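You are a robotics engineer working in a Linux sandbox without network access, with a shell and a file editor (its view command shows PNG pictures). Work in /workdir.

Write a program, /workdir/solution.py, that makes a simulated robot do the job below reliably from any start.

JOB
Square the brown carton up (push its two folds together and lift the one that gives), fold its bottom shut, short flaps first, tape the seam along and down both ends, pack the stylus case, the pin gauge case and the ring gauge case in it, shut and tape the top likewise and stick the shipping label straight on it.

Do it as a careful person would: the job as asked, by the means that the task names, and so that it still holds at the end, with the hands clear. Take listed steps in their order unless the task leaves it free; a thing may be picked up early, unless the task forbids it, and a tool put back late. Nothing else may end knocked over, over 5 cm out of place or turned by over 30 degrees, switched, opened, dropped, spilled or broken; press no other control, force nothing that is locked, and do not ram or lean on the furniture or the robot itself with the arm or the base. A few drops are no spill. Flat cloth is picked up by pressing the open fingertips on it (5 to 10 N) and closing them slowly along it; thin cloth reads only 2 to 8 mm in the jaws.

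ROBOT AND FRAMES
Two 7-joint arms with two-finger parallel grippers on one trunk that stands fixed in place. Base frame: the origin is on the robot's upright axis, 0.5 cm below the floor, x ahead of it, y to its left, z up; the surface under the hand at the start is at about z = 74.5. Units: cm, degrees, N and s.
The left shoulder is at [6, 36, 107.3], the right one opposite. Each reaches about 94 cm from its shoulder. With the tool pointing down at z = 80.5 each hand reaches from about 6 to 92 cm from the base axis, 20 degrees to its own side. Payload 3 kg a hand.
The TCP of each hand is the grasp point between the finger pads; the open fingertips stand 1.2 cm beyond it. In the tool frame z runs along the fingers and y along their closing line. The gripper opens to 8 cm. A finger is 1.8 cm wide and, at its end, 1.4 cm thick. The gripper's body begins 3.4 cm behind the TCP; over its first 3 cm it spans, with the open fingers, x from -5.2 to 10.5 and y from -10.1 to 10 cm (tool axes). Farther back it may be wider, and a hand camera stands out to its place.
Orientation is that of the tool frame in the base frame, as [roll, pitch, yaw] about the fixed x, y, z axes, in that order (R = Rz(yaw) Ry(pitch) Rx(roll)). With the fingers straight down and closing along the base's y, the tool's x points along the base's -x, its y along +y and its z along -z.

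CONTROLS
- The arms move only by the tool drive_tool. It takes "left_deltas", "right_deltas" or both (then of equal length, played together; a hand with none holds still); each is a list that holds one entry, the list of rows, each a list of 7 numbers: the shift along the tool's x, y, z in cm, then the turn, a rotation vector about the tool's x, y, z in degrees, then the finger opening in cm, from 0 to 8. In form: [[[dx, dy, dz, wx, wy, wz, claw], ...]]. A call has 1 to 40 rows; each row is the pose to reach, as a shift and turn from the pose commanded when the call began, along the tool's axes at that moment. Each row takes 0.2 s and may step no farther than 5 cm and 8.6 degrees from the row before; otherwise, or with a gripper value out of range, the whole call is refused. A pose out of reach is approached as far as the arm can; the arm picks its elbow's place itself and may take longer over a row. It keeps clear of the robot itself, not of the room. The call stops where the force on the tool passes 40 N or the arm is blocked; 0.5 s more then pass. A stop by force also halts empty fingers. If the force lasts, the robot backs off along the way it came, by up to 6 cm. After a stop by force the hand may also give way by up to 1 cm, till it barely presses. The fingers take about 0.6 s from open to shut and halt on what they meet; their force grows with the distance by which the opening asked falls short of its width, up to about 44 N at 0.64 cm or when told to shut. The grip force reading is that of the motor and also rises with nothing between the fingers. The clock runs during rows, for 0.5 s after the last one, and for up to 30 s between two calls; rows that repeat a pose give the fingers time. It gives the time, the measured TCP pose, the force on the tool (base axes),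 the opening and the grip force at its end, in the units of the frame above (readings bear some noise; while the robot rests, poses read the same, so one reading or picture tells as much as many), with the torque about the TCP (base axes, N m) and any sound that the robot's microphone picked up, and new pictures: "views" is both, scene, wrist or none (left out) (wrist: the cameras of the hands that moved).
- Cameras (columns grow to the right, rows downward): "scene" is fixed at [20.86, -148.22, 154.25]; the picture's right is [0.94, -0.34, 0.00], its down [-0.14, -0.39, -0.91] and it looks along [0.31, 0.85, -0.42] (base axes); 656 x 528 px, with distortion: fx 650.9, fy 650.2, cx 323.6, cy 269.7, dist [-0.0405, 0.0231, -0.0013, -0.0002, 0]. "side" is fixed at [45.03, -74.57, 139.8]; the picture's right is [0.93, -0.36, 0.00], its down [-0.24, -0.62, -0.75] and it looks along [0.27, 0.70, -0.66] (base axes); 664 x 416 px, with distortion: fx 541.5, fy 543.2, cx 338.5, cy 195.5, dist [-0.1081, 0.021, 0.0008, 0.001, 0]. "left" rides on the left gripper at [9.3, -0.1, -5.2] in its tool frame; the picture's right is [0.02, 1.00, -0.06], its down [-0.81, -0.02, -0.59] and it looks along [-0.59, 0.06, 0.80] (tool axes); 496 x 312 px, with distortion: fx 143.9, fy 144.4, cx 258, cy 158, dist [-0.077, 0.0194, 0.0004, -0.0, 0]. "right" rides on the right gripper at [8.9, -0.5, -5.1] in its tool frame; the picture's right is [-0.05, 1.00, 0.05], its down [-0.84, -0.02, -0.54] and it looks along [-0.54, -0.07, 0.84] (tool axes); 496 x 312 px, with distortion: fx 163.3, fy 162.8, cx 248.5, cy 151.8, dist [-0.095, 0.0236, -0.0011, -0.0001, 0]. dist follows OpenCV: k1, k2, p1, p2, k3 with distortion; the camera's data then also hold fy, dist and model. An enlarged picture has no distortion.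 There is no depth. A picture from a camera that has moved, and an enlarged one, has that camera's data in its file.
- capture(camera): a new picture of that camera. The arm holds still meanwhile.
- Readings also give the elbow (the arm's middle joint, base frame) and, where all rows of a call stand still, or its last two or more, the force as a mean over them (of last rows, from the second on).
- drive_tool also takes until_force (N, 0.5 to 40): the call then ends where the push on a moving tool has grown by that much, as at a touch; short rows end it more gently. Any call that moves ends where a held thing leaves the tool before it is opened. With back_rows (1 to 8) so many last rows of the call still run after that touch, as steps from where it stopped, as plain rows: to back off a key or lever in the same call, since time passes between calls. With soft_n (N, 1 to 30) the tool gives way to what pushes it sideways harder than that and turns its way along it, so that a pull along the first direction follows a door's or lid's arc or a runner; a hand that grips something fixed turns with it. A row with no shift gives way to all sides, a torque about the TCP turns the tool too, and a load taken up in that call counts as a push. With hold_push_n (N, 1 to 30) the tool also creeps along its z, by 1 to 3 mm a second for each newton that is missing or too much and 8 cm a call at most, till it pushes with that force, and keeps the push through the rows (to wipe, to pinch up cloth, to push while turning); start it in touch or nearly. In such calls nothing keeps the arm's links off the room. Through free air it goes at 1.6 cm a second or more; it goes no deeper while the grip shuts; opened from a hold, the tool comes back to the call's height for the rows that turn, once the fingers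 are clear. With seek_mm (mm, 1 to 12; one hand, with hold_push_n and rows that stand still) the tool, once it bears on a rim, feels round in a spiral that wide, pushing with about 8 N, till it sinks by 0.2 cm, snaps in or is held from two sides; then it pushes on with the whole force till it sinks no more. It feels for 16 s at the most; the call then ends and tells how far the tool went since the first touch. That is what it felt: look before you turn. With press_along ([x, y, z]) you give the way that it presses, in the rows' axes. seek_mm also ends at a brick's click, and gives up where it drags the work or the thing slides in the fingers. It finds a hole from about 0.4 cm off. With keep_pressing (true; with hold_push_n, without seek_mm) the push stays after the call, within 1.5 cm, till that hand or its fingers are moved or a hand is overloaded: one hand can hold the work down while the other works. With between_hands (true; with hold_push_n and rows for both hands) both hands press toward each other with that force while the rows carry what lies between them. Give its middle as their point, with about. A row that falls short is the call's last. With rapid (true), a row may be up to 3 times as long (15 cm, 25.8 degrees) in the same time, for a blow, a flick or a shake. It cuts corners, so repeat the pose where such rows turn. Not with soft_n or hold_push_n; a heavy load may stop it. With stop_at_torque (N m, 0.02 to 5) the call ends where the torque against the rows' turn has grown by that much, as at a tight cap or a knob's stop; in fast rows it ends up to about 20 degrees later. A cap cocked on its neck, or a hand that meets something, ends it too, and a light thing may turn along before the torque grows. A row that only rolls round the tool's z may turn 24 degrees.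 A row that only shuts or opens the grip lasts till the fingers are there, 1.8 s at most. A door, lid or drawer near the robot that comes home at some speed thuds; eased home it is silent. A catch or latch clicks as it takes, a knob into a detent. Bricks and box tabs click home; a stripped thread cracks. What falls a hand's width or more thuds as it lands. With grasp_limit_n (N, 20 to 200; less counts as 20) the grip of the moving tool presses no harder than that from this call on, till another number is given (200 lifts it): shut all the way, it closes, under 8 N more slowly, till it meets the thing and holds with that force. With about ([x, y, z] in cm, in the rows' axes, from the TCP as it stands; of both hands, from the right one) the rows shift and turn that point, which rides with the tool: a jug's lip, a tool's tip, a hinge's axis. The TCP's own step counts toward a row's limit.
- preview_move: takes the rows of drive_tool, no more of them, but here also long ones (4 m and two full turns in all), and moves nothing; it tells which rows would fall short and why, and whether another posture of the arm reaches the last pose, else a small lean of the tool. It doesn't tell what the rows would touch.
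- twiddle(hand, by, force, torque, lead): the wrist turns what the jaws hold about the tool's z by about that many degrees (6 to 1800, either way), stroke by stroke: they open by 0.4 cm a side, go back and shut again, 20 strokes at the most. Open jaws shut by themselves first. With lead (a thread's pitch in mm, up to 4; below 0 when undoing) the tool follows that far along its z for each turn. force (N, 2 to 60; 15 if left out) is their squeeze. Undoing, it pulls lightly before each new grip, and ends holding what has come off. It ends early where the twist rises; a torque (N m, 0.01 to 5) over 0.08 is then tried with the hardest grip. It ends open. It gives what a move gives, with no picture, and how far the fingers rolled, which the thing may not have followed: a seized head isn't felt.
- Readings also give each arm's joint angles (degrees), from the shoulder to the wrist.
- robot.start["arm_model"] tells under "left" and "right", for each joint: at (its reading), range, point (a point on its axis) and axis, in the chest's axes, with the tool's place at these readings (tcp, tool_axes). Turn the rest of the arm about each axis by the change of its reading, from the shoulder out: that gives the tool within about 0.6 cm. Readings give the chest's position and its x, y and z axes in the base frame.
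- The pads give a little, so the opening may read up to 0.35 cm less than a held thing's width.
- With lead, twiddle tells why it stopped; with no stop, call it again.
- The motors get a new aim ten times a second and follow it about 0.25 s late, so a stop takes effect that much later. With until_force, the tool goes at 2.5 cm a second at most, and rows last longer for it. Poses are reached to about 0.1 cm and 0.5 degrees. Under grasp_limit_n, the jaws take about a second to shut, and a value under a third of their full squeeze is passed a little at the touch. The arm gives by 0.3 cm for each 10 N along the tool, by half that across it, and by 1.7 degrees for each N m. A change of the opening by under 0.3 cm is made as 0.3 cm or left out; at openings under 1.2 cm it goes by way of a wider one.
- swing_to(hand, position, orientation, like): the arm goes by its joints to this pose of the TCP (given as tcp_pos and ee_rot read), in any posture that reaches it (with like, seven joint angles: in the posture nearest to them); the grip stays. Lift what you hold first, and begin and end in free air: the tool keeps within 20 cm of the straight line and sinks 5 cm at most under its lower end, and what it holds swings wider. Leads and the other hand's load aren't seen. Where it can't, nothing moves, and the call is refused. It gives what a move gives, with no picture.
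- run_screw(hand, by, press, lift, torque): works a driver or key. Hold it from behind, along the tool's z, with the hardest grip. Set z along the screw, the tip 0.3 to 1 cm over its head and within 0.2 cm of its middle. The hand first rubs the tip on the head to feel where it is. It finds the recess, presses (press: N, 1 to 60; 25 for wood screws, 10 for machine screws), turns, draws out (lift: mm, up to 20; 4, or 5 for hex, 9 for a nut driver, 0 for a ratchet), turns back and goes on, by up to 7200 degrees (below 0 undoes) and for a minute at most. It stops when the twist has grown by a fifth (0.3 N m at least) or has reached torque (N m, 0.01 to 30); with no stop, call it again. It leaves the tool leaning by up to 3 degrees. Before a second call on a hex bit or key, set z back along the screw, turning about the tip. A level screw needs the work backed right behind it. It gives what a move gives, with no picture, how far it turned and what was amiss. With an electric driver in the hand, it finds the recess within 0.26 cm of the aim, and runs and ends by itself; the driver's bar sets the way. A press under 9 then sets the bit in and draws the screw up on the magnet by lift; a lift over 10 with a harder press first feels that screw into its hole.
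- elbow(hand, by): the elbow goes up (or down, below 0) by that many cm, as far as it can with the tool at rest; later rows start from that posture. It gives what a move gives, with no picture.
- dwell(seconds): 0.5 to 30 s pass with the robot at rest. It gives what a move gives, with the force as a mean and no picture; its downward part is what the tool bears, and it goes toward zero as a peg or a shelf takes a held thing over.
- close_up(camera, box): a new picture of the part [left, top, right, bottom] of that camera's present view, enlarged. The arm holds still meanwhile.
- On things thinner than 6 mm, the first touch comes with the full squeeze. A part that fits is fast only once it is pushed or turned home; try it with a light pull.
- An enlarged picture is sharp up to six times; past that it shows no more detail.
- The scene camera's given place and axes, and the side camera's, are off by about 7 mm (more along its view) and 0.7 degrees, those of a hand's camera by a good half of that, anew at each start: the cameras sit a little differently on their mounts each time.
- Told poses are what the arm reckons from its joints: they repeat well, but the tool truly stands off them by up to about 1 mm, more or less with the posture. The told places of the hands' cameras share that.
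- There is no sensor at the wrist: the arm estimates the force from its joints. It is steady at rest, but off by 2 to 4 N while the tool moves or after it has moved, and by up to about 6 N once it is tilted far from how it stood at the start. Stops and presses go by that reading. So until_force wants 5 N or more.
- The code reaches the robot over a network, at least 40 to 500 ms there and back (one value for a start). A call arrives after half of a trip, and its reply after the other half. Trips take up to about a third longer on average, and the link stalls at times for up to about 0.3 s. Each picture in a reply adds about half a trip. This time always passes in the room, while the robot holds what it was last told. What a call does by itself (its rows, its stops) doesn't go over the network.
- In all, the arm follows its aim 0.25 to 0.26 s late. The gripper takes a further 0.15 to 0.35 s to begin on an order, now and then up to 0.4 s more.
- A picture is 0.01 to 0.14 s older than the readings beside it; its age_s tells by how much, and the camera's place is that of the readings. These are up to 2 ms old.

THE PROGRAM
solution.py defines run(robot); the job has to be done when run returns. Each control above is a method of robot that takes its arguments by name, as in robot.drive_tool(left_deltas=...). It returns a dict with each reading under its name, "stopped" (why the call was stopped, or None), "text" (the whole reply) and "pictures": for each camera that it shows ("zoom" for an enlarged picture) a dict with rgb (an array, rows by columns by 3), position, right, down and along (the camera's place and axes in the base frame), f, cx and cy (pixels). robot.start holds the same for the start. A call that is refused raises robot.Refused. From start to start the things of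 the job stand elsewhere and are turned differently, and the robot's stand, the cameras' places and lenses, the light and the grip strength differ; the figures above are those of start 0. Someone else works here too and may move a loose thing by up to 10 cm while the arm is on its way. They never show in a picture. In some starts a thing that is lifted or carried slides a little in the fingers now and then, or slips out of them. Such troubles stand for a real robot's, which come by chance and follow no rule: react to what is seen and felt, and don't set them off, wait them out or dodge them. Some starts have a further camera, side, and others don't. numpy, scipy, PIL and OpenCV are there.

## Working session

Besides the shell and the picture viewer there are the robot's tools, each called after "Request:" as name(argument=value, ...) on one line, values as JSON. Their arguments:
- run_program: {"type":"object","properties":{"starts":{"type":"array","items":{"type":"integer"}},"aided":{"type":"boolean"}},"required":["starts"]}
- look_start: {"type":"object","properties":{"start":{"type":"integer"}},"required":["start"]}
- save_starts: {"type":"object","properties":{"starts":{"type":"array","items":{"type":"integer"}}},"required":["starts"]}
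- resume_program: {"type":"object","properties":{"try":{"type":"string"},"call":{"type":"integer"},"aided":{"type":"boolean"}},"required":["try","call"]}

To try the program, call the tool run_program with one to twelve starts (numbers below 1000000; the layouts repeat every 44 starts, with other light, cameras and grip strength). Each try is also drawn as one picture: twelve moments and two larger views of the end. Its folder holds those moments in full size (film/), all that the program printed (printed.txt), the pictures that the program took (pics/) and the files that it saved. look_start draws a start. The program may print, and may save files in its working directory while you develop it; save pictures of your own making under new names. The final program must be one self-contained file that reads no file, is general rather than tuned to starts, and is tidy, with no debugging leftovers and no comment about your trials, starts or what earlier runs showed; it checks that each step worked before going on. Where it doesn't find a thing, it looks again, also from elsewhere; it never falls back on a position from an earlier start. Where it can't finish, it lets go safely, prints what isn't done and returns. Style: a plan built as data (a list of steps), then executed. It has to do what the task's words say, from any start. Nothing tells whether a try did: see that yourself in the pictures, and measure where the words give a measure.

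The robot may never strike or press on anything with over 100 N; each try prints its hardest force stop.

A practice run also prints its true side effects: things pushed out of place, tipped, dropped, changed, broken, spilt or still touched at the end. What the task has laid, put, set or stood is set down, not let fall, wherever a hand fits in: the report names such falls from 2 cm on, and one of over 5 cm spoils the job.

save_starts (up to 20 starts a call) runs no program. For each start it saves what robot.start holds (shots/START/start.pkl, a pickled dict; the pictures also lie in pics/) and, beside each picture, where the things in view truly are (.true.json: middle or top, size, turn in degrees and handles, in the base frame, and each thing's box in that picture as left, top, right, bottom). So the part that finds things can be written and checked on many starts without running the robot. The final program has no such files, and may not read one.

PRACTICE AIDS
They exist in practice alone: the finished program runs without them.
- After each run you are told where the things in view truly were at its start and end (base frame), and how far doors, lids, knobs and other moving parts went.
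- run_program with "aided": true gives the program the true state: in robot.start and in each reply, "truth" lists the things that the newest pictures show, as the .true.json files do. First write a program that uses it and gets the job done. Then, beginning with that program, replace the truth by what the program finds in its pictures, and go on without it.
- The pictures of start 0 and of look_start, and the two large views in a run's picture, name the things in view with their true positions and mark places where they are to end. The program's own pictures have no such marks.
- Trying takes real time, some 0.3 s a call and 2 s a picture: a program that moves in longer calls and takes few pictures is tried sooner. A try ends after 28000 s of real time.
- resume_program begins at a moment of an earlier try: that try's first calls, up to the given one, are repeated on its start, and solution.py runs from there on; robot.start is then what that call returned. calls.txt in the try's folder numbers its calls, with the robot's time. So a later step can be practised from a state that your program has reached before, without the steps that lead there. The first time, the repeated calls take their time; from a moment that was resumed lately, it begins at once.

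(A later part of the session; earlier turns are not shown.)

```bash
cd /workdir && cat src/45_ways.py
```

```text
# ---------------------------------------------------------------- the hands' stations, in the carton's frame

def placed(frame, stations):
    """Stations (pose, opening) of a frame, in the base frame."""
    if isinstance(stations, dict):
        return {hand: placed(frame, way) for hand, way in stations.items()}
    if isinstance(stations, list):
        return [placed(frame, station) for station in stations]
    return frame @ stations[0], stations[1]


def moved(station, by):
    return shifted(station[0], by), station[1]


def touching(turn, point, push):
    """The pose in which the fingertips' foremost edge pushes on a point."""
    edge = turn @ [.7 * np.sign(round(turn[:, 0] @ push, 6)), 0, 1]
    return pose(point - .2 * push - edge, turn)


def eyeing(target, yaw, slant, distance):
    """The pose whose camera looks at a target along a yaw, slanted out of the vertical."""
    turn = rot(Z, yaw) @ rot(Y, 34 - slant) @ down(0)
    return pose(target - distance * (heading(yaw) * sin(slant) - Z * cos(slant)) - turn @ [9, 0, -5], turn)


def stop_fold(size, squeeze, corner=0):
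    """The left fingers as a stop for the lower fold. The carton only buckles open if they meet its very middle."""
    height, lean = (np.interp(corner, (12, 60, 76), run) for run in ((.5, .9, 2.2), (10, 20, 27)))
    turn = rot(Y, -lean) @ down(0)
    return pose([squeeze - (size.length + size.width) / 2, 0, height] - turn @ [-.75, 0, 1.05], turn), 4


def lift_fold(size, corner, offset):
    """The edge of the right hand's outer pad on the fold that gives."""
    lean, opening = np.interp(corner, (12, 56, 76), (10, 24, 11)), np.interp(corner, (12, 64), (8, 4))
    fold = np.array([(size.length - size.width) / 2 + size.width * cos(corner), 0, .4 + size.width * sin(corner)])
    turn = axes(-X * sin(lean) - Z * cos(lean), -Y)
    return pose(fold + offset - turn @ [0, -opening / 2, FINGERTIP], turn), opening


def raise_tube(size, corner, tilt, lift):
    """The right hand on a short bottom flap of the carton while that is tipped upright."""
    across = heading(max(corner, 62))
    pinch = pose((size.length / 2 + .2 / sin(corner)) * X + (size.width / 2 - 5.2) * heading(corner) + (size.tube - 1.1) * Z,
                 axes(-Z - across, -across))
    return shifted(tipped(size, corner, tilt) @ pinch, lift * Z)


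def push_short(size, rim, hand, bend, off=0.):
    """One fingertip rolls on a short flap, the other stands round the sharp corner so that the carton can't turn away.

    The fingertip bears beside the flap's middle until the carton is square, and nearer to it from then on.
    At the top of the carton, which is square already, both fingertips bear on the flap."""
    inward, opening = -SIDE[hand] * X, size.width / 2 - 1.5 + np.clip(off - 1.2, 0, 1.5)
    along, push = inward * sin(bend) + Z * cos(bend), inward * cos(bend) - Z * sin(bend)
    turn = leaning(inward, 68)
    aside, yaw = (2.2, np.interp(bend, (17, 40), (10, -1))) if rim > size.height + 1 else (-opening / 2, 0)
    hinge = (rim - .4) * Z + SIDE[hand] * ([size.length / 2 + .2, aside, 0] + opening / 2 * heading(90 + yaw))
    edge = hinge + 3.2 * along - (.4 + off + 1.4 * sin(max(22 - bend, 0))) * push
    return pose(edge - turn @ [-.7, 0, 1], rot(Z, yaw) @ turn), opening


def hold_down(span, flap, rest, last, side):
    """The way of a hand whose two fingertips follow the edges of two facing flaps down from their rest.

    Where the edges stand farther apart than the fingertips, one of them is brought in first."""
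    def edge(y, bend):
        return y * (span / 2 + .2) * Y + rot(X, y * bend) @ [0, .2 * y, flap - .1] - .45 * Z

    def gap(first, second):
        return edge(side, first) - edge(-side, second)

    def astride(first, second):
        across = gap(first, second)
        return pose(edge(side, first) - across / 2, axes(side * np.cross(across, X), -X)) @ pose(-FINGERTIP * Z)
    ahead = next((bend for bend in np.arange(rest, 75) if np.linalg.norm(gap(bend, rest)) < 9.1), 75)
    poised = shifted(astride(ahead, rest), -edge(side, ahead))
    bends = [(max(bend, ahead), bend) for bend in rest + (last - rest) * np.linspace(0, 1, 32) ** 2]
    gaps = np.linalg.norm([gap(*pair) for pair in bends], axis=1)
    return ([(pose(edge(side, bend), rot(X, -6 * side)) @ poised, 8) for bend in np.linspace(rest - 2, ahead, 6)]
            + [(astride(*pair), opening) for pair, opening in zip(bends, np.clip(8 + gaps - gaps[0], 1.5, 8))])


def hold_shorts(size, rim, rest=60):
    return placed(level(0, max(size.width / 2 - 4.2, 2.85), rim - .4, -90), hold_down(size.length, size.flap, rest, 95, -1))


def hold_longs(size, rim, rest=40):
    """The hand leans away from the carton's middle, to leave room for the arm with the gun."""
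    lean = pose(FINGERTIP * Z, rot(Y, -6)) @ pose(-FINGERTIP * Z)
    way = placed(pose([1.8 - size.length / 2, 0, rim]), hold_down(size.width, size.flap, rest, 90, 1))
    return [(T @ lean, opening) for T, opening in way]


def ride_long(size, rim, hand, bend, off=None):
    """A hand's fingers lying on a long flap's edge. They bear down on it, which keeps the carton from tipping."""
    inward = -SIDE[hand] * Y
    along, push = inward * sin(bend) + Z * cos(bend), inward * cos(bend) - Z * sin(bend)
    turn = leaning(inward, np.interp(bend, (10, 45, 70, 90), (86, 72, 62, 46)))
    off = -np.interp(bend, (12, 30, 50, 80), (.8, .5, .3, .2)) if off is None else off
    point = -(size.width / 2 + .2) * inward + (rim + off) * Z + size.flap * along - .2 * push
    return pose(point - turn @ [-.9, 0, .2], turn), 8


def roll_tape(grasp, x, z, tilt, y=0, lean=0):
    """The right hand with the gun upright, or leaning toward its plate, and the middle of its roller at x, y and z."""
    turn = rot(X, -lean) @ rot(Y, tilt) @ np.column_stack([-Z, X, -Y])
    return pose([x, y, z] - turn @ ROLLER, turn) @ grasp, 0


def lay_gun(turn, slope):
    """The right hand on the butt of the gun that slopes down to its head; in the frame in which the gun comes to lie."""
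    return pose(24.5 * X + rot(Y, slope) @ (BUTT - 24.5 * X), rot(Y, -min(.6 * slope, 36)) @ turn)


def tape_course(size, rim):
    """The roller's course: in from the right, up half the far wall, along the seam, down half the near wall and out.

    It just clears each face; how far it has to be pressed on is felt."""
    end, aside = size.length / 2 + .4, -size.width / 2 - 9
    far, above, near, low = end + 1.25, rim + 1.5, -end - 2.1, rim - size.height / 2 + .5
    return {'in': [(far + 2, 12, 2, aside, 25), (far + 2, 12, 2)],
            'start': [(far + 2, low, 2), (far, low, 2)],
            'up': [(far, low, 2), (far, rim - .2, 2)],
            'onto': [(far - .6, above, -3), (end - 2.6, above, -11)],
            'along': [(.9 - end, above, -11)],
            'round': [(-end - .3, above, -25), (near + .2, rim + .6, -58), (near, rim - .8, -65)],
            'down': [(near, rim - .8, -65), (near, low, -65)],
            'cut': [(near, low, tilt) for tilt in (-55, -45, -32)],
            'out': [(near - 3, low, -32), (near - 3, 12, -32, aside, 25)]}


def steady(size, rim):
    """The left hand just over a long flap, leaning so far that the gun passes its camera."""
    return touching(leaning(-Y, 62), np.array([1, size.width / 2 - 1, rim + .3]), -Z), 7


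def hold_label(tilt):
    """The left hand on the label's free end, which is bent up; in the label's frame."""
    return pose(-1.9 * X, axes(X * cos(tilt) - Z * sin(tilt), Y)) @ pose(-3.4 * Z)


def peel_label(*shifts):
    return [shifted(hold_label(35), [along, 0, up]) for along, up in shifts]


def label_place(size):
    """The label lies along the seam, mostly on the right flap and so near the end that the hand can hang over it."""
    return pose([min(9.1 - size.length / 2, 0), 4.9 - size.width / 2, size.height + .15])


def lay_label():
    """The left hand lets the hanging label down on its far edge and sinks round that edge."""
    laid = hold_label(38)
    arc = [5.7 * X + np.interp(slope, (12, 35), (10.55, 10.95)) * (Z * sin(slope) - X * cos(slope)) for slope in (49, 40, 30, 20)]
    return [(pose(place, laid[:3, :3]), 0) for place in (arc[0] + 3 * Z, *arc, laid[:3, 3])]


def pin_label():
    """The right hand just over the label's edge, leaning so far that it passes under the left one."""
    return touching(leaning(heading(105), 65), np.array([2.5, -2.7, .3]), -Z), 0


def roll_over(size, hand, turn, roll, lift, off):
    """The hands astride two opposite corners, while the carton is turned and rolled about that diagonal.

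    Only the pads hold on the card, and on a corner they touch it however the fingers are tilted."""
    corner, inward = np.array([size.length / 2 + .4, size.width / 2 + .4, 0]), -SIDE[hand] * heading(45)
    tilt, height = (np.interp(roll, (0, 180), run) for run in ((35, -20), (size.flap + 1.8, size.height - 1.3)))
    fingers = axes(inward * cos(tilt) - Z * sin(tilt), -Z)
    hold = pose(SIDE[hand] * corner + (1.5 - off - .85 * abs(sin(tilt))) * inward - FINGERTIP * fingers[:, 2], fingers)
    return pose((height + lift) * Z, rot(Z, turn) @ rot(corner, roll)) @ hold, 3


def top_flap(size, hand, long):
    """The frame of the hinge of the short or long top flap that a hand works on; its x points outward."""
    outward = SIDE[hand] * (-Y if long else X)
    return pose((size[long] / 2 + .2) * outward + (size.height + .4 * long - .2) * Z, rot(Z, bearing(outward)))


def spread_flap(size, hand, long, flare, off=0.):
    """The fingertips inside a top flap, bending it outward."""
    push, _, along = rot(Y, flare).T
    point = (size.flap - 1.8) * along - (.2 + off) * push
    return top_flap(size, hand, long) @ touching(rot(Y, 20) @ down(180), point, push), 5


def gather_flap(size, hand, long, flare, off=0.):
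    """Nearly upright fingers on the edge of a spread flap. From beneath they would lift the carton instead."""
    lean, overlap = np.interp(flare, (-25, 10, 40, 75), (22, 8, 8, 22)), np.interp(flare, (30, 70), (1.5, 2.3))
    turn = rot(Y, lean) @ down(180)
    edge = size.flap * rot(Y, flare)[:, 2] - overlap * rot(Y, min(flare, lean))[:, 2] + (.2 + off) * X
    return top_flap(size, hand, long) @ pose(edge - turn @ [-.9, 0, FINGERTIP], turn), 5


def berths(size, name, grasp, values):
    """The two poses, facing either way, in which a hand brings a case nearest to its place on the carton's floor.

    The cases lie across the carton in a row. The gripper is too long to enter, but tilted it dips in with one end."""
    widths = {case: values[4] * CASES[case][1] for case in CASES}
    gap = min((size.length - sum(widths.values()) - 1) / 2, 3)
    length, width, _ = measures(name, values)
    end = size.length / 2 - gap - widths[name] / 2
    x = {STYLI: end, PINS: -end, RING: (widths[PINS] - widths[STYLI]) / 2}[name]
    points = np.r_[apply(grasp, hand_points(width + .7)), KINDS[name].shape(np.r_[0, 0, 0, 0, values[4:]])[0]]
    across = np.linspace(-1, 1, 5) * max((size.width - length) / 2 - 1.2, 0)
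    for yaw in (90, -90):
        frames = np.array([pose([x, y, 0], rot(X, hang) @ rot(Y, roll) @ rot(Z, yaw))
                           for y, hang, roll in product(across, range(-33, 34, 3), range(-21, 22, 3))])
        swept = spread(frames, points)
        out = abs(swept[..., :2]) - np.divide(size[:2], 2) + .2
        below = np.where(out > 0, size.height + np.array([0, .4]) + .1 * np.minimum(out, size.flap), FLOOR).max(-1)
        lifts = (below - swept[..., 2]).max(1)
        yield shifted(frames[lifts.argmin()], lifts.min() * Z) @ grasp


# What a stage of the work needs: the hands' stations, the points that loads sweep, those that have to be on the
# bench, the spots (x, y, yaw) to choose from, further points where no case may lie, and how little and how far an
# arm may be stretched.
Needs = namedtuple('Needs', 'stations swept footing spots room reach', defaults=[np.zeros((0, 3)), (27, 66)])


def spots_at(first_yaw, last_yaw):
    return block(range(40, 78, 2), range(-40, 21, 2), range(first_yaw, last_yaw + 1, 6))


def needs_to_open(size):
    half, stand = (size.length + size.width) / 2, pose([(cos(57) - 1) * size.width / 2, 0, 0])
    footing = block(np.linspace(-half, half, 18), np.linspace(-size.tube / 2, size.tube / 2, 13), (0,))
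    return Needs({LEFT: [stop_fold(size, -2), stop_fold(size, 0, 60), stop_fold(size, -3, 76)],
                  RIGHT: [lift_fold(size, 2, 2 * X), lift_fold(size, 64, X), lift_fold(size, 130, -Z)]
                  + [(stand @ raise_tube(size, 57, tilt, 0) @ pose(-3 * Z), 3) for tilt in (90, 45, 0)]},
                 np.r_[footing, block((-half - 4,), np.linspace(-12, 12, 13), (4,))], footing * .85, spots_at(-122, -50))


def footing_of(size, margin=0.):
    return block(np.linspace(-1, 1, 12), np.linspace(-1, 1, 9), (0,)) * [size.length / 2 + margin, size.width / 2 + margin, 0]


def needs_for_shorts(size, rim):
    stations = {hand: [push_short(size, rim, hand, 0, 4), push_short(size, rim, hand, 110)] for hand in HANDS}
    return Needs(stations, footing_of(size, 3), footing_of(size, 3), spots_at(60, 108))


def needs_to_seal(size, rim, grasp):
    course = [station for part in tape_course(size, rim).values() for station in (part[0], part[-1])]
    taping = [roll_tape(grasp, *station) for station in course]
    stations = {hand: [ride_long(size, rim, hand, bend) for bend in (0, 90)] for hand in HANDS}
    stations[LEFT] += [hold_shorts(size, rim)[-1], hold_longs(size, rim)[-1], steady(size, rim)]
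    stations[RIGHT] += taping
    for hand in HANDS if rim > size.height + 1 else ():
        stations[hand] += [roll_over(size, hand, *step) for step in ((0, 0, 0, 3.5), (40, 90, 10, 0), (30, 180, 0, 3.5))]
    gun = np.concatenate([apply(T @ inverse(grasp), np.concatenate(GUN_PARTS)) for T, _ in taping])
    spots = spots_at(-6, 18)
    x, y, yaw = spots.T
    arms_pass = (x >= 52) & (np.maximum(yaw - 22, -16) <= y) & (y <= np.minimum(yaw, 2))
    return Needs(stations, np.r_[footing_of(size, 3), gun], footing_of(size, 4), spots[arms_pass], reach=(21, 68))


def needs_to_pack(size):
    stations = {hand: [station for long in (0, 1) for station in (
        spread_flap(size, hand, long, 0), spread_flap(size, hand, long, 140), gather_flap(size, hand, long, 80, 2))]
        for hand in HANDS}
    stations[LEFT] += [(pose([x, 0, 18], down(90)), 0) for x in (-8, 8)]
    room = np.concatenate([drum(x, 0, size.width + 5, (0,)) for x in (-3, 3)] + [footing_of(size, 5)])
    return Needs(stations, footing_of(size, 5), footing_of(size, 2), spots_at(114, 150), room)


def needs_to_label(size, label):
    """Spots from which the carton doesn't block the way to the label on its feeder."""
    stations = placed(label_place(size), {LEFT: lay_label(), RIGHT: [pin_label(), moved(pin_label(), [2, -12, 3])]})
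    hand = lowest(sweep((label @ T, 3) for T in peel_label((-4, -1.3), (0, -1.3))))
    spots = spots_at(-18, 18)
    gaps = [np.max(abs(apply(inverse(level(x, y, label[2, 3] - FEEDER_TOP, yaw)), hand)) - np.multiply(size, [.5, .5, 1]), 1).min()
            for x, y, yaw in spots]
    return Needs(stations, footing_of(size, 1), footing_of(size, 2), spots[(np.array(gaps) > 3.5) & (spots[:, 0] >= 48)])
```

```bash
cd /workdir && cat src/70_steps.py src/90_plan.py
```

```text
# ---------------------------------------------------------------- the steps

CREASING = 5  # seconds for which a crease is held, so that it sets
WORK = block(range(30, 79), range(-40, 17), (0,))  # where both arms can work on the carton


class Packer(Worker):
    """The steps of the plan. Each starts from what it sees and raises Failed unless it has worked."""

    def measure_carton(self):
        """Find the flat carton, feel the bench's height through it and true up both cameras on it."""
        rig = self.rig
        views = self.overview()
        for view in views[:2]:
            view.balance(block(range(40, 85), range(-70, 20), (BENCH_TOP,)))
        self.carton = read_slots(views, find_flat_carton(views[:2]))
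        middle = self.carton[[0, 1, 3]]
        self.reach(RIGHT, pose(middle + 5 * Z, down(wrap(self.carton[2], 180))), 8)
        if not rig.shift(RIGHT, -6 * Z, 1.5, until_force=7):
            raise Failed('the carton was not felt')
        rig.shift(RIGHT, -.3 * Z)
        self.carton[3] = rig.tool(RIGHT)[2, 3] - FINGERTIP - .8 - .035 * self.carton[6]
        rig.shift(RIGHT, 4 * Z)
        close = []
        for hand, (turn, distance) in product((RIGHT, LEFT), ((-1, 27), (0, 21), (1, 39))):
            yaw = bearing(middle - SHOULDER[hand]) + 36 * turn
            self.reach(hand, within(hand, eyeing(middle + 8 * turn * heading(yaw + 90), yaw, 30, distance), 64), 8)
            close.append(rig.look(hand, middle + .8 * (np.concatenate(self.bodies()) - middle)))
        for pictures in (views + close, close):
            support, self.carton = calibrate(pictures, self.carton)
            self.carton = read_slots(close, self.carton)
        self.report('carton', support, self.carton, flat_carton, close)
        if support < .8 or np.linalg.norm(self.carton[:2] - middle[:2]) > 4:
            raise Failed('the pictures of the carton disagree')
        length, breadth, width = self.carton[4:]
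        self.size = Size(length - width, width, breadth - width - .15)

    def survey_bench(self):
        """Find the tools, the cases, the leaflet and the bench's edge."""
        views, z, things = self.overview(), self.carton[3], {}
        views = [view.without(self.bodies()) for view in views]
        edge = find_edge(views[:2], self.carton)
        for name, kind in KINDS.items():
            score, things[name] = self.identify(name, find_anywhere(kind, views, self.carton))
            if score < .85:
                raise Failed(f'the {name} is not to be seen')
            views = [view.without((kind.shape if name == FEEDER else kind.bulk)(things[name])) for view in views]
        self.bench = Bench(z, edge, find_leaflet(views[2:], z), find_clutter(views, z), things)

    def clear_bench(self):
        """Park the cases beside the work, the easiest first, while no standing carton is in the arms' way."""
        for _ in CASES:
            costs = {name: self.grasps(name)[0][0] for name in CASES}
            cases = [name for name in CASES if costs[name] > 4 or name in self.bench.in_the_way(WORK + self.bench.z * Z)]
            if cases:
                self.set_aside(min(cases, key=costs.get), WORK + self.bench.z * Z)

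    def square_up(self):
        """Push the two folds together, lift the one that gives and bend the carton past square."""
        rig, size = self.rig, self.size
        self.watch()
        if self.state != 'flat':
            return
        self.settle(needs_to_open(size))
        frame = self.frame()
        e = frame[:3, 0]

        def both(stations, speed, **options):
            return rig.move(placed(frame, dict(zip(HANDS, map(list, zip(*stations))))), speed, **options)

        def squeezing(by, lift):
            return stop_fold(size, by + .2), lift_fold(size, 2, (.2 - by) * X + lift * Z)
        self.travel(placed(frame, {hand: moved(station, 3 * Z) for hand, station in zip(HANDS, squeezing(-1.2, 0))}))
        both([squeezing(-1.2, .05)], 5)
        lift = .1 + rig.aim[RIGHT][2, 3] - rig.tool(RIGHT)[2, 3]
        by, push = 0, 0
        while push < 5:
            by += .15
            if by > 1.3:
                raise Failed('the folds are not felt')
            both([squeezing(by, lift)], 2)
            push = (rig.force(RIGHT) - rig.force(LEFT)) @ e / 2
        both([squeezing(by + .05, 2)], 2)
        both([squeezing(by + .7, 2)], .7)
        arc = [(stop_fold(size, np.interp(corner, (12, 40, 64), (by + .9, by + .2, .1)), corner),
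                lift_fold(size, corner, -np.interp(corner, (12, 30, 76), (by + .3, .3, .1)) * (X * cos(corner) + Z * sin(corner))))
               for corner in range(12, 77, 4)]
        if both(arc[:9], 5, until_force=14):
            raise Failed('the fold does not give')
        both(arc[9:], 3)
        press = .6
        for _ in range(2):
            rig.move({RIGHT: placed(frame, lift_fold(size, 77, -press * Z))}, 2)
            press += np.clip((16 - rig.force(RIGHT)[2]) * .035, -.4, .4)
        if rig.force(RIGHT)[2] < 7:
            raise Failed('the carton has not risen')
        both([(stop_fold(size, (77 - corner) / 8, 76), lift_fold(size, corner, -press * Z)) for corner in range(78, 91, 4)], 3)
        rig.move({LEFT: placed(frame, [moved(stop_fold(size, -5, 76), 2 * Z), moved(stop_fold(size, -13), 16 * Z)])})
        corners = [*range(90, 131, 5), 131, 131, *range(130, 54, -5)]
        depths = [press - .25 * ramp(c, 110, 120) for c in corners[:11]] + [np.interp(c, (75, 95), (.1, press - .25)) for c in corners[11:]]
        bending = [placed(frame, lift_fold(size, corner, -depth * Z)) for corner, depth in zip(corners, depths)]
        rig.move({RIGHT: bending[:11]}, 7)
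        rig.move({RIGHT: bending[11:]}, 7)
        rig.shift(RIGHT, 2 * e + 3 * Z)
        self.state, self.rim = 'lying', size.flap + size.height
        self.carton = np.r_[apply(frame, (cos(57) - 1) * size.width / 2 * X)[:2], self.carton[2:4], 57, 0, 0]
        self.watch((20, 0, 0))

    def stand_up(self):
        """Stand the carton on its top flaps, by one of its bottom flaps."""
        rig, size, frame, corner = self.rig, self.size, self.frame(), self.carton[4]
        if self.state == 'standing':
            return self.watch()
        pinch = frame @ raise_tube(size, corner, 90, 0)
        self.travel({RIGHT: (pinch @ pose(-4 * Z), 3.5)})
        rig.move({RIGHT: pinch}, 6)
        if not .15 < rig.grip(RIGHT, 0) < .9:
            raise Failed('the flap is not between the fingers')
        rig.move({RIGHT: [frame @ raise_tube(size, np.interp(tilt, (0, 90), (66, corner)), tilt, 3.5)
                          for tilt in range(90, -1, -10)]}, 8, 25)
        rig.move({RIGHT: frame @ raise_tube(size, 66, 0, -.3)}, 1.5, until_force=5)
        rig.grip(RIGHT, 3.5)
        rig.shift(RIGHT, 5 * Z)
        self.state, self.carton[4] = 'standing', 66
        self.watch((20, 0, 0))

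    def fold_shorts(self):
        """Crease both short flaps at once, which also pulls the carton square."""
        rig, size, rim = self.rig, self.size, self.rim
        self.settle(needs_for_shorts(size, rim), (10, 0, 0))
        frame = self.frame(90)

        def both(*steps):
            return placed(frame, {hand: [push_short(size, rim, hand, *step) for step in steps] for hand in HANDS})
        self.travel({hand: way[0] for hand, way in both((0, 4.5)).items()})
        rig.move(both((0, 1.2), (0, 0)), 2.5)
        idle = rig.force(LEFT) + rig.force(RIGHT)
        rig.move(both(*((bend, 0) for bend in range(8, 117, 9))), 2.5)
        rig.wait(CREASING)
        resistance = (rig.force(LEFT) + rig.force(RIGHT) - idle)[2]
        rig.move(both(*((bend, 0) for bend in (100, 85, 70, 55))), 2.5)
        rig.move({hand: shifted(rig.aim[hand], SIDE[hand] * 4 * frame[:3, 0] + 3 * Z) for hand in HANDS}, 8)
        self.carton[4:6] = 88, 62 if rim > size.height + 1 else 55
        self.watch((5, 0, 0))
        if resistance < 6 or self.carton[4] < 82:
            raise Failed('the short flaps are not folded')

    def fold_longs(self):
        """Crease both long flaps. Each would jam on the short ones if the other hand didn't keep those down at first."""
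        rig, size, rim = self.rig, self.size, self.rim
        self.settle(needs_to_seal(size, rim, gun_grasp()), (5, 0, 0))
        frame, upright = self.frame(15), min(self.carton[6], 0)

        def riding(hand, bends, off=None):
            return placed(frame, [ride_long(size, rim, hand, bend, off) for bend in bends])
        holding = placed(frame, hold_shorts(size, rim, self.carton[5]))
        self.travel({LEFT: moved(holding[0], 2 * Z), RIGHT: riding(RIGHT, [upright], 1.5)[0]})
        rig.move({RIGHT: riding(RIGHT, [upright], -.55)}, 3)
        rig.move({LEFT: holding}, 2.5)
        for hand, leaving in ((RIGHT, moved(holding[-1], 11 * Z)), (LEFT, riding(RIGHT, [35], 2))):
            if hand == LEFT:
                self.travel({LEFT: riding(LEFT, [upright], 1.5)[0]})
            rig.move({hand: riding(hand, np.linspace(upright, np.interp(size.width, (12.5, 14), (35, 38)), 5))}, 3)
            if np.linalg.norm(rig.force(hand)) > 19:
                raise Failed('a short flap blocks the long one')
            rig.move({OTHER[hand]: leaving}, 10)
            self.travel({OTHER[hand]: self.lookout(OTHER[hand])})
            rig.move({hand: riding(hand, range(40, 91, 10))}, 3, 20)
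            rig.wait(CREASING)
            rig.move({hand: riding(hand, (80, 70, 60, 50), 0)}, 6)
        rig.move({LEFT: riding(LEFT, [35], 2)}, 10)
        self.carton[4:] = 88, 85, 33
        self.watch((3, 0, 20))
        if self.carton[6] < 18:
            raise Failed('the long flaps have not stayed down')

    def raise_gun(self):
        """Hold the tape gun upright behind the carton and see how it sits in the fingers."""
        rig = self.rig
        self.take(GUN)
        way = placed(self.frame(15), [roll_tape(gun_grasp(), *station) for station in tape_course(self.size, self.rim)['in']])
        self.travel({RIGHT: way[0]})
        rig.move({RIGHT: way[1]}, 12, 25)
        tool = rig.tool(RIGHT)

        def shape(values):
            return [apply(tool @ inverse(gun_grasp(*values)), part) for part in GUN_PARTS]
        points = np.concatenate(shape(()))
        self.travel({LEFT: (within(LEFT, eyeing(points.mean(0), self.carton[2] - 52, 60, 31), 66), 8)})
        rig.look(LEFT)
        views = [rig.look(LEFT, points).without(self.bodies())]
        support, values = strongest(fit(shape, (along, 2.6, droop), (2, .6, 8), 'black', views, (2, 1.4, 1, .6, .4))
                                    for along, droop in product((5, 3), (2, 8, 13, 18)))
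        self.report('grasp', support, values, shape, views)
        if support < .4:
            raise Failed('the tape gun is not seen in the fingers')
        self.held[RIGHT] = self.held[RIGHT]._replace(grasp=gun_grasp(*values))
        return gun_grasp(*values)

    def tape_seam(self):
        """Hold the long flaps shut and run the tape up the far end, along the seam and down the near end."""
        rig, size, rim = self.rig, self.size, self.rim
        grasp = self.raise_gun()
        frame = self.frame(15)
        seam = frame[:3, 0]
        course, shutting = tape_course(size, rim), placed(frame, hold_longs(size, rim, min(self.carton[6], 60)))

        def roll(part, pressed=0, speed=2.5, spin=25):
            rig.move({RIGHT: [moved(placed(frame, roll_tape(grasp, *station)), pressed) for station in course[part]]}, speed, spin)

        def roll_end(part, inward):
            """Roll over an end wall, harder each time until the tape is heard to run."""
            pressed = rig.press(RIGHT, inward, 5.5, .4, 'rip')
            for more in (.5, 1, 1.4):
                rig.sounds()
                roll(part, pressed + more * inward)
                heard = rig.sounds()
                if 'rip' in heard:
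                    return pressed + more * inward, heard
            raise Failed('the tape does not stick')
        self.travel({LEFT: moved(shutting[0], 2 * Z)})
        rig.move({LEFT: shutting}, 2.5)
        rig.call('elbow', hand=LEFT, by=12)
        rig.press(LEFT, -Z, 5)
        roll('start', speed=8)
        roll_end('up', -seam)
        roll('onto')
        pressed = rig.press(RIGHT, -Z, 9)
        if 'snap' in rig.sounds():
            raise Failed('the tape has parted at the far end')
        rig.move({LEFT: placed(frame, [moved(hold_longs(size, rim)[-1], by) for by in ([-1, .5, .7], [-4, 16, 2])]
                               + [moved(steady(size, rim), by) for by in ([0, 8, 6], Z, 0)])}, 10)
        rig.press(LEFT, -Z, 18, .25)
        roll('along', pressed, 4)
        roll('round')
        unrolling = rig.sounds()
        pressed, heard = roll_end('down', seam)
        roll('cut', pressed, spin=12)
        roll('out', speed=7)
        self.carton[4:] = 90, 90, 88
        rig.move({LEFT: placed(frame, moved(steady(size, rim), [0, 2, 5]))}, 6)
        if unrolling.count('rip') < 3 or 'snap' in unrolling or 'snap' not in heard + rig.sounds():
            raise Failed('the tape has not run from end to end')

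    def return_gun(self):
        """Lay the tape gun where it lay."""
        self.set_down(self.take(GUN), self.gun_home)
        self.watch((0, 0, 15))

    def turn_over(self):
        """Take the carton between both hands and roll it onto its taped bottom."""
        rig, size, frame = self.rig, self.size, self.frame(15)
        if self.rim < size.height + 1:
            return self.watch()
        diagonal = bearing(np.add(size, .8))
        turn = 90 - diagonal - self.carton[2]

        def both(*steps):
            return placed(frame, {hand: [roll_over(size, hand, *step) for step in steps] for hand in HANDS})
        self.travel({hand: way[0] for hand, way in both((0, 0, 0, 3.5)).items()})
        idle = rig.squeeze()
        for off in (-.3, -.45, -.6, -.75, -.9):
            rig.move(both((0, 0, 0, off)), 2)
            if rig.squeeze() - idle > 5.5:
                break
        else:
            raise Failed('the carton is not between the hands')
        rig.move(both(*((share * turn, 0, 10, off) for share in np.linspace(0, 1, 8)),
                      *((turn, roll, 10, off) for roll in range(10, 181, 10)), (turn, 180, 2, off)), 6, 25)
        rig.move(both((turn, 180, 0, off)), 2.5)
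        rig.move({hand: [(rig.aim[hand], 6)] * 3 + [way[0][0]] for hand, way in both((turn, 180, 0, 3.5)).items()}, 4)
        self.rim, self.carton[2], self.carton[4:] = size.height + .2, 90 + diagonal, (90, 0, 0)
        self.watch()

    def bend_top(self, station, long, there, back):
        """Take both hands through their stations on two facing top flaps, hold them and let them go."""
        def both(steps):
            return placed(self.frame(135), {hand: [station(self.size, hand, long, *step) for step in steps] for hand in HANDS})
        self.travel({hand: way[0] for hand, way in both(there).items()})
        self.rig.move(both(there), 6)
        self.rig.wait(CREASING)
        self.rig.move(both(back), 6)

    def spread_top(self):
        """Bend the top flaps wide open, so that a hand gets deep enough to set the cases down."""
        self.settle(needs_to_pack(self.size))
        for long in (0, 1):
            self.bend_top(spread_flap, long, [(0, 1.5), *((flare, 0) for flare in range(0, 141, 10))], [(125, 0), (110, 0), (90, .5), (70, 1)])
        self.carton[5:] = -75
        self.watch((0, 15, 15))
        if self.carton[5:].max() > -55:
            raise Failed('the top flaps have not stayed open')

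    def pack(self, name):
        """Lower a case into the carton until it or the hand touches."""
        rig = self.rig
        if name not in self.bench.things:
            return self.watch((0, 10, 10))
        hand = self.take(name)
        goals = self.frame(135) @ list(berths(self.size, *self.held[hand]))
        goal = min(goals, key=lambda T: twist(hand, T) + strain(hand, shifted(T, 12 * Z)[None], 27, 55))
        self.reach(hand, shifted(goal, 9 * Z), 0)
        rig.move({hand: shifted(goal, -.4 * Z)}, 2.5, until_force=7)
        self.report('berth', rig.tool(hand)[2, 3] - goal[2, 3], (rig.tool(hand) @ inverse(self.held[hand].grasp))[2] - [0, 0, 0, self.bench.z + FLOOR], None, [])
        if rig.tool(hand)[2, 3] > goal[2, 3] + 3.5:
            raise Failed(f'the {name} does not go in')
        rig.grip(hand, rig.opening(hand) + .9)
        del self.held[hand]
        rig.shift(hand, 7 * Z, 6)
        self.watch((0, 10, 10))

    def lies_inside(self, name):
        """Tell whether a case is seen to lie in the open carton."""
        floor = self.carton[[0, 1, 3]] + FLOOR * Z
        self.reach(RIGHT, within(RIGHT, eyeing(floor, bearing(floor - SHOULDER[RIGHT]), 6, 32), 66), 8)
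        matches = find_fallen(KINDS[name], upright_at(*floor[:2], 0, floor[2]), [self.rig.look(RIGHT)], 8)
        return self.identify(name, matches, [RIGHT])[0] > .75

    def gather_top(self):
        """Bend the top flaps upright again, the long ones first, since upright short ones would block them."""
        for long in (1, 0):
            self.bend_top(gather_flap, long, [(78, 2), *((flare, 0) for flare in np.linspace(78, -17, 12))], [(5, 1.5)])
            self.carton[5 + long] = -1
        self.watch((0, 15, 15))
        if abs(self.carton[5:]).max() > 20:
            raise Failed('the top flaps do not stand upright')

    def find_label(self, values, radius):
        """See the label lie near a place."""
        middle = values[[0, 1, 3]]
        self.reach(LEFT, within(LEFT, eyeing(middle, bearing(middle - SHOULDER[LEFT]), 34, 25), 66), 8)
        score, values = find_near(LABEL, values, [self.rig.look(LEFT)], radius)
        views = [self.rig.look(LEFT, np.concatenate(LABEL.shape(values)))]
        support, values = fit(LABEL.shape, upright_at(*values[:4]), [1, 1, 10], 'white', views, (.8, .5, .3))
        self.report('shipping label', score, values, LABEL.shape, views)
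        self.report('shipping label', support, values, LABEL.shape, [])
        if min(score, support) < .5:
            raise Failed('the label is not to be seen')
        values[2] = wrap(values[2], 180)
        return values

    def fetch_label(self):
        """Pinch the end of the label that stands out from the feeder and draw it off."""
        rig, feeder = self.rig, self.bench.things[FEEDER]
        label, carton = self.find_label(upright_at(*feeder[:3], feeder[3] + FEEDER_TOP), 12), self.carton.copy()
        self.settle(needs_to_label(self.size, frame_of(label)))
        if (self.carton != carton).any():
            label = self.find_label(label, 12)
        way = list(frame_of(label) @ peel_label((-4, 1), (-3.5, -1.3), (-.4, -1.3), (0, 0), (-.6, 1.5), (-2.5, 6), (-2.5, 11)))
        self.reach(LEFT, way[0], 2.5)
        rig.move({LEFT: way[1:4]}, 3)
        rig.grip(LEFT, 0)
        rig.move({LEFT: way[4:]}, 3)
        views = [rig.look(LEFT)]
        self.report('left on feeder', *find_near(LABEL, label, views, 2), LABEL.shape, views)
        if find_near(LABEL, label, views, 2)[0] > .55:
            raise Failed('the label has stayed on the feeder')

    def stick_label(self):
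        """Lay the label on the carton. It clings to the fingers, so the right hand holds it down while they let go."""
        rig, frame = self.rig, self.frame(0) @ label_place(self.size)
        laying = placed(frame, lay_label())
        self.reach(LEFT, *laying[0])
        rig.move({LEFT: laying}, 3)
        pinning = placed(frame, [moved(pin_label(), by) for by in ([2, -12, 3], 1.5 * Z, 0)])
        self.travel({RIGHT: pinning[0]})
        rig.move({RIGHT: pinning}, 6)
        rig.press(RIGHT, -Z, 10)
        rig.grip(LEFT, 1.5)
        rig.move({LEFT: [rig.aim[LEFT] @ pose(-Z), shifted(rig.aim[LEFT], Z - 6 * frame[:3, 0])]}, 1.5)
        rig.move({RIGHT: pinning[1::-1]}, 8)

    def smooth_label(self):
        """Press the label on from end to end, and see that it lies straight."""
        frame = self.frame(0) @ label_place(self.size)
        dabs = [frame @ pose([along, 0, FINGERTIP + up], down(0)) for along in (4, 0, -4) for up in (1, *[-.4] * 6, 1)]
        self.reach(LEFT, dabs[0], 2.5)
        self.rig.move({LEFT: dabs}, 3)
        meant = upright_at(*frame[:2, 3], self.carton[2], frame[2, 3])
        if (abs(self.find_label(meant, 5) - meant)[:3] > [2.5, 2.5, 6]).any():
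            raise Failed('the label does not lie straight')

    def lose(self, hand):
        """Note whereabouts the load of a hand has been left."""
        name, grasp, values = self.held.pop(hand)
        frame = self.rig.tool(hand) @ inverse(grasp)
        self.bench.things[name] = np.r_[frame[:2, 3], bearing(np.cross(frame[:3, 1], Z)), values[3:]]
        self.lost.append(name)

    def put_back(self, hand):
        """Put a load back where it lay, or else straight down."""
        rig, (name, _, values) = self.rig, self.held[hand]
        try:
            self.set_down(hand, self.gun_home if name == GUN else values)
        except (OutOfReach, Refusal):
            if hand in self.held:
                rig.shift(hand, (self.bench.z + 2 - rig.aim[hand][2, 3]) * Z, 2.5, until_force=8)
                rig.grip(hand, 8)
                self.lose(hand)

    def recover(self):
        """After a mishap: note where a load has slipped out, back away, put down what is still held and look."""
        rig = self.rig
        rig.wait(1)
        for hand in [hand for hand in self.held if rig.opening(hand) < 1]:
            self.lose(hand)
        with suppress(Failed):
            rig.move({hand: (rig.aim[hand], 0 if hand in self.held else max(rig.claw[hand], 3)) for hand in HANDS}, grasp_limit_n=200)
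        with suppress(OutOfReach):
            rig.move({hand: shifted(rig.aim[hand] @ pose(-3 * Z * (hand not in self.held)), 2 * Z) for hand in HANDS}, 5)
        for hand in list(self.held):
            self.put_back(hand)
        if self.bench:
            self.watch(10 * (self.carton[4:] != 0) * [1, 0, 1] * (self.state != 'flat'), ['standing'] * (self.state == 'lying'))
        while self.lost:
            name = self.lost.pop()
            over = self.carton[5] < -30 and np.linalg.norm(self.bench.things[name][:2] - self.carton[:2]) < self.size.length
            if not self.seek(name) and over and self.lies_inside(name):
                del self.bench.things[name]


# ---------------------------------------------------------------- the plan

Step = namedtuple('Step', 'what action arguments needed', defaults=[(), True])
PLAN = [
    Step('measure the flat carton', Packer.measure_carton),
    Step('survey the bench', Packer.survey_bench),
    Step('clear room for the work', Packer.clear_bench, needed=False),
    Step('square the carton up', Packer.square_up),
    Step('stand it bottom up', Packer.stand_up),
    Step('fold the short bottom flaps', Packer.fold_shorts),
    Step('fold the long bottom flaps', Packer.fold_longs),
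    Step('tape the bottom', Packer.tape_seam),
    Step('put the tape gun back', Packer.return_gun),
    Step('turn the carton over', Packer.turn_over),
    Step('spread the top flaps', Packer.spread_top),
    Step('pack the stylus case', Packer.pack, (STYLI,)),
    Step('pack the pin gauge case', Packer.pack, (PINS,)),
    Step('pack the ring gauge case', Packer.pack, (RING,)),
    Step('raise the top flaps', Packer.gather_top),
    Step('fold the short top flaps', Packer.fold_shorts),
    Step('fold the long top flaps', Packer.fold_longs),
    Step('tape the top', Packer.tape_seam),
    Step('put the tape gun back', Packer.return_gun, needed=False),
    Step('peel the label off the feeder', Packer.fetch_label),
    Step('stick the label on', Packer.stick_label),
    Step('press the label down', Packer.smooth_label),
    Step('take the hands clear', Packer.rest),
]
ATTEMPTS = 6
MISHAPS = Failed, ValueError, LookupError, ArithmeticError, cv2.error


def attempt(what, action, *arguments):
    """Do something, and tell whether it worked."""
    try:
        action(*arguments)
    except MISHAPS as failure:
        print(f'Could not {what}: {failure}.')
        return False
    return True


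def carry_out(packer, step):
    """Try a step until it works, stepping back after each failure, and tell whether it did."""
    for _ in range(ATTEMPTS):
        if attempt(step.what, step.action, packer, *step.arguments):
            return True
        if not any(attempt('step back', packer.recover) for _ in range(3)):
            break
    return False


def run(robot):
    packer = Packer(robot)
    for done, step in enumerate(PLAN):
        if not carry_out(packer, step) and step.needed:
            print('Not done: ' + '; '.join(left.what for left in PLAN[done:]) + '.')
            return
```

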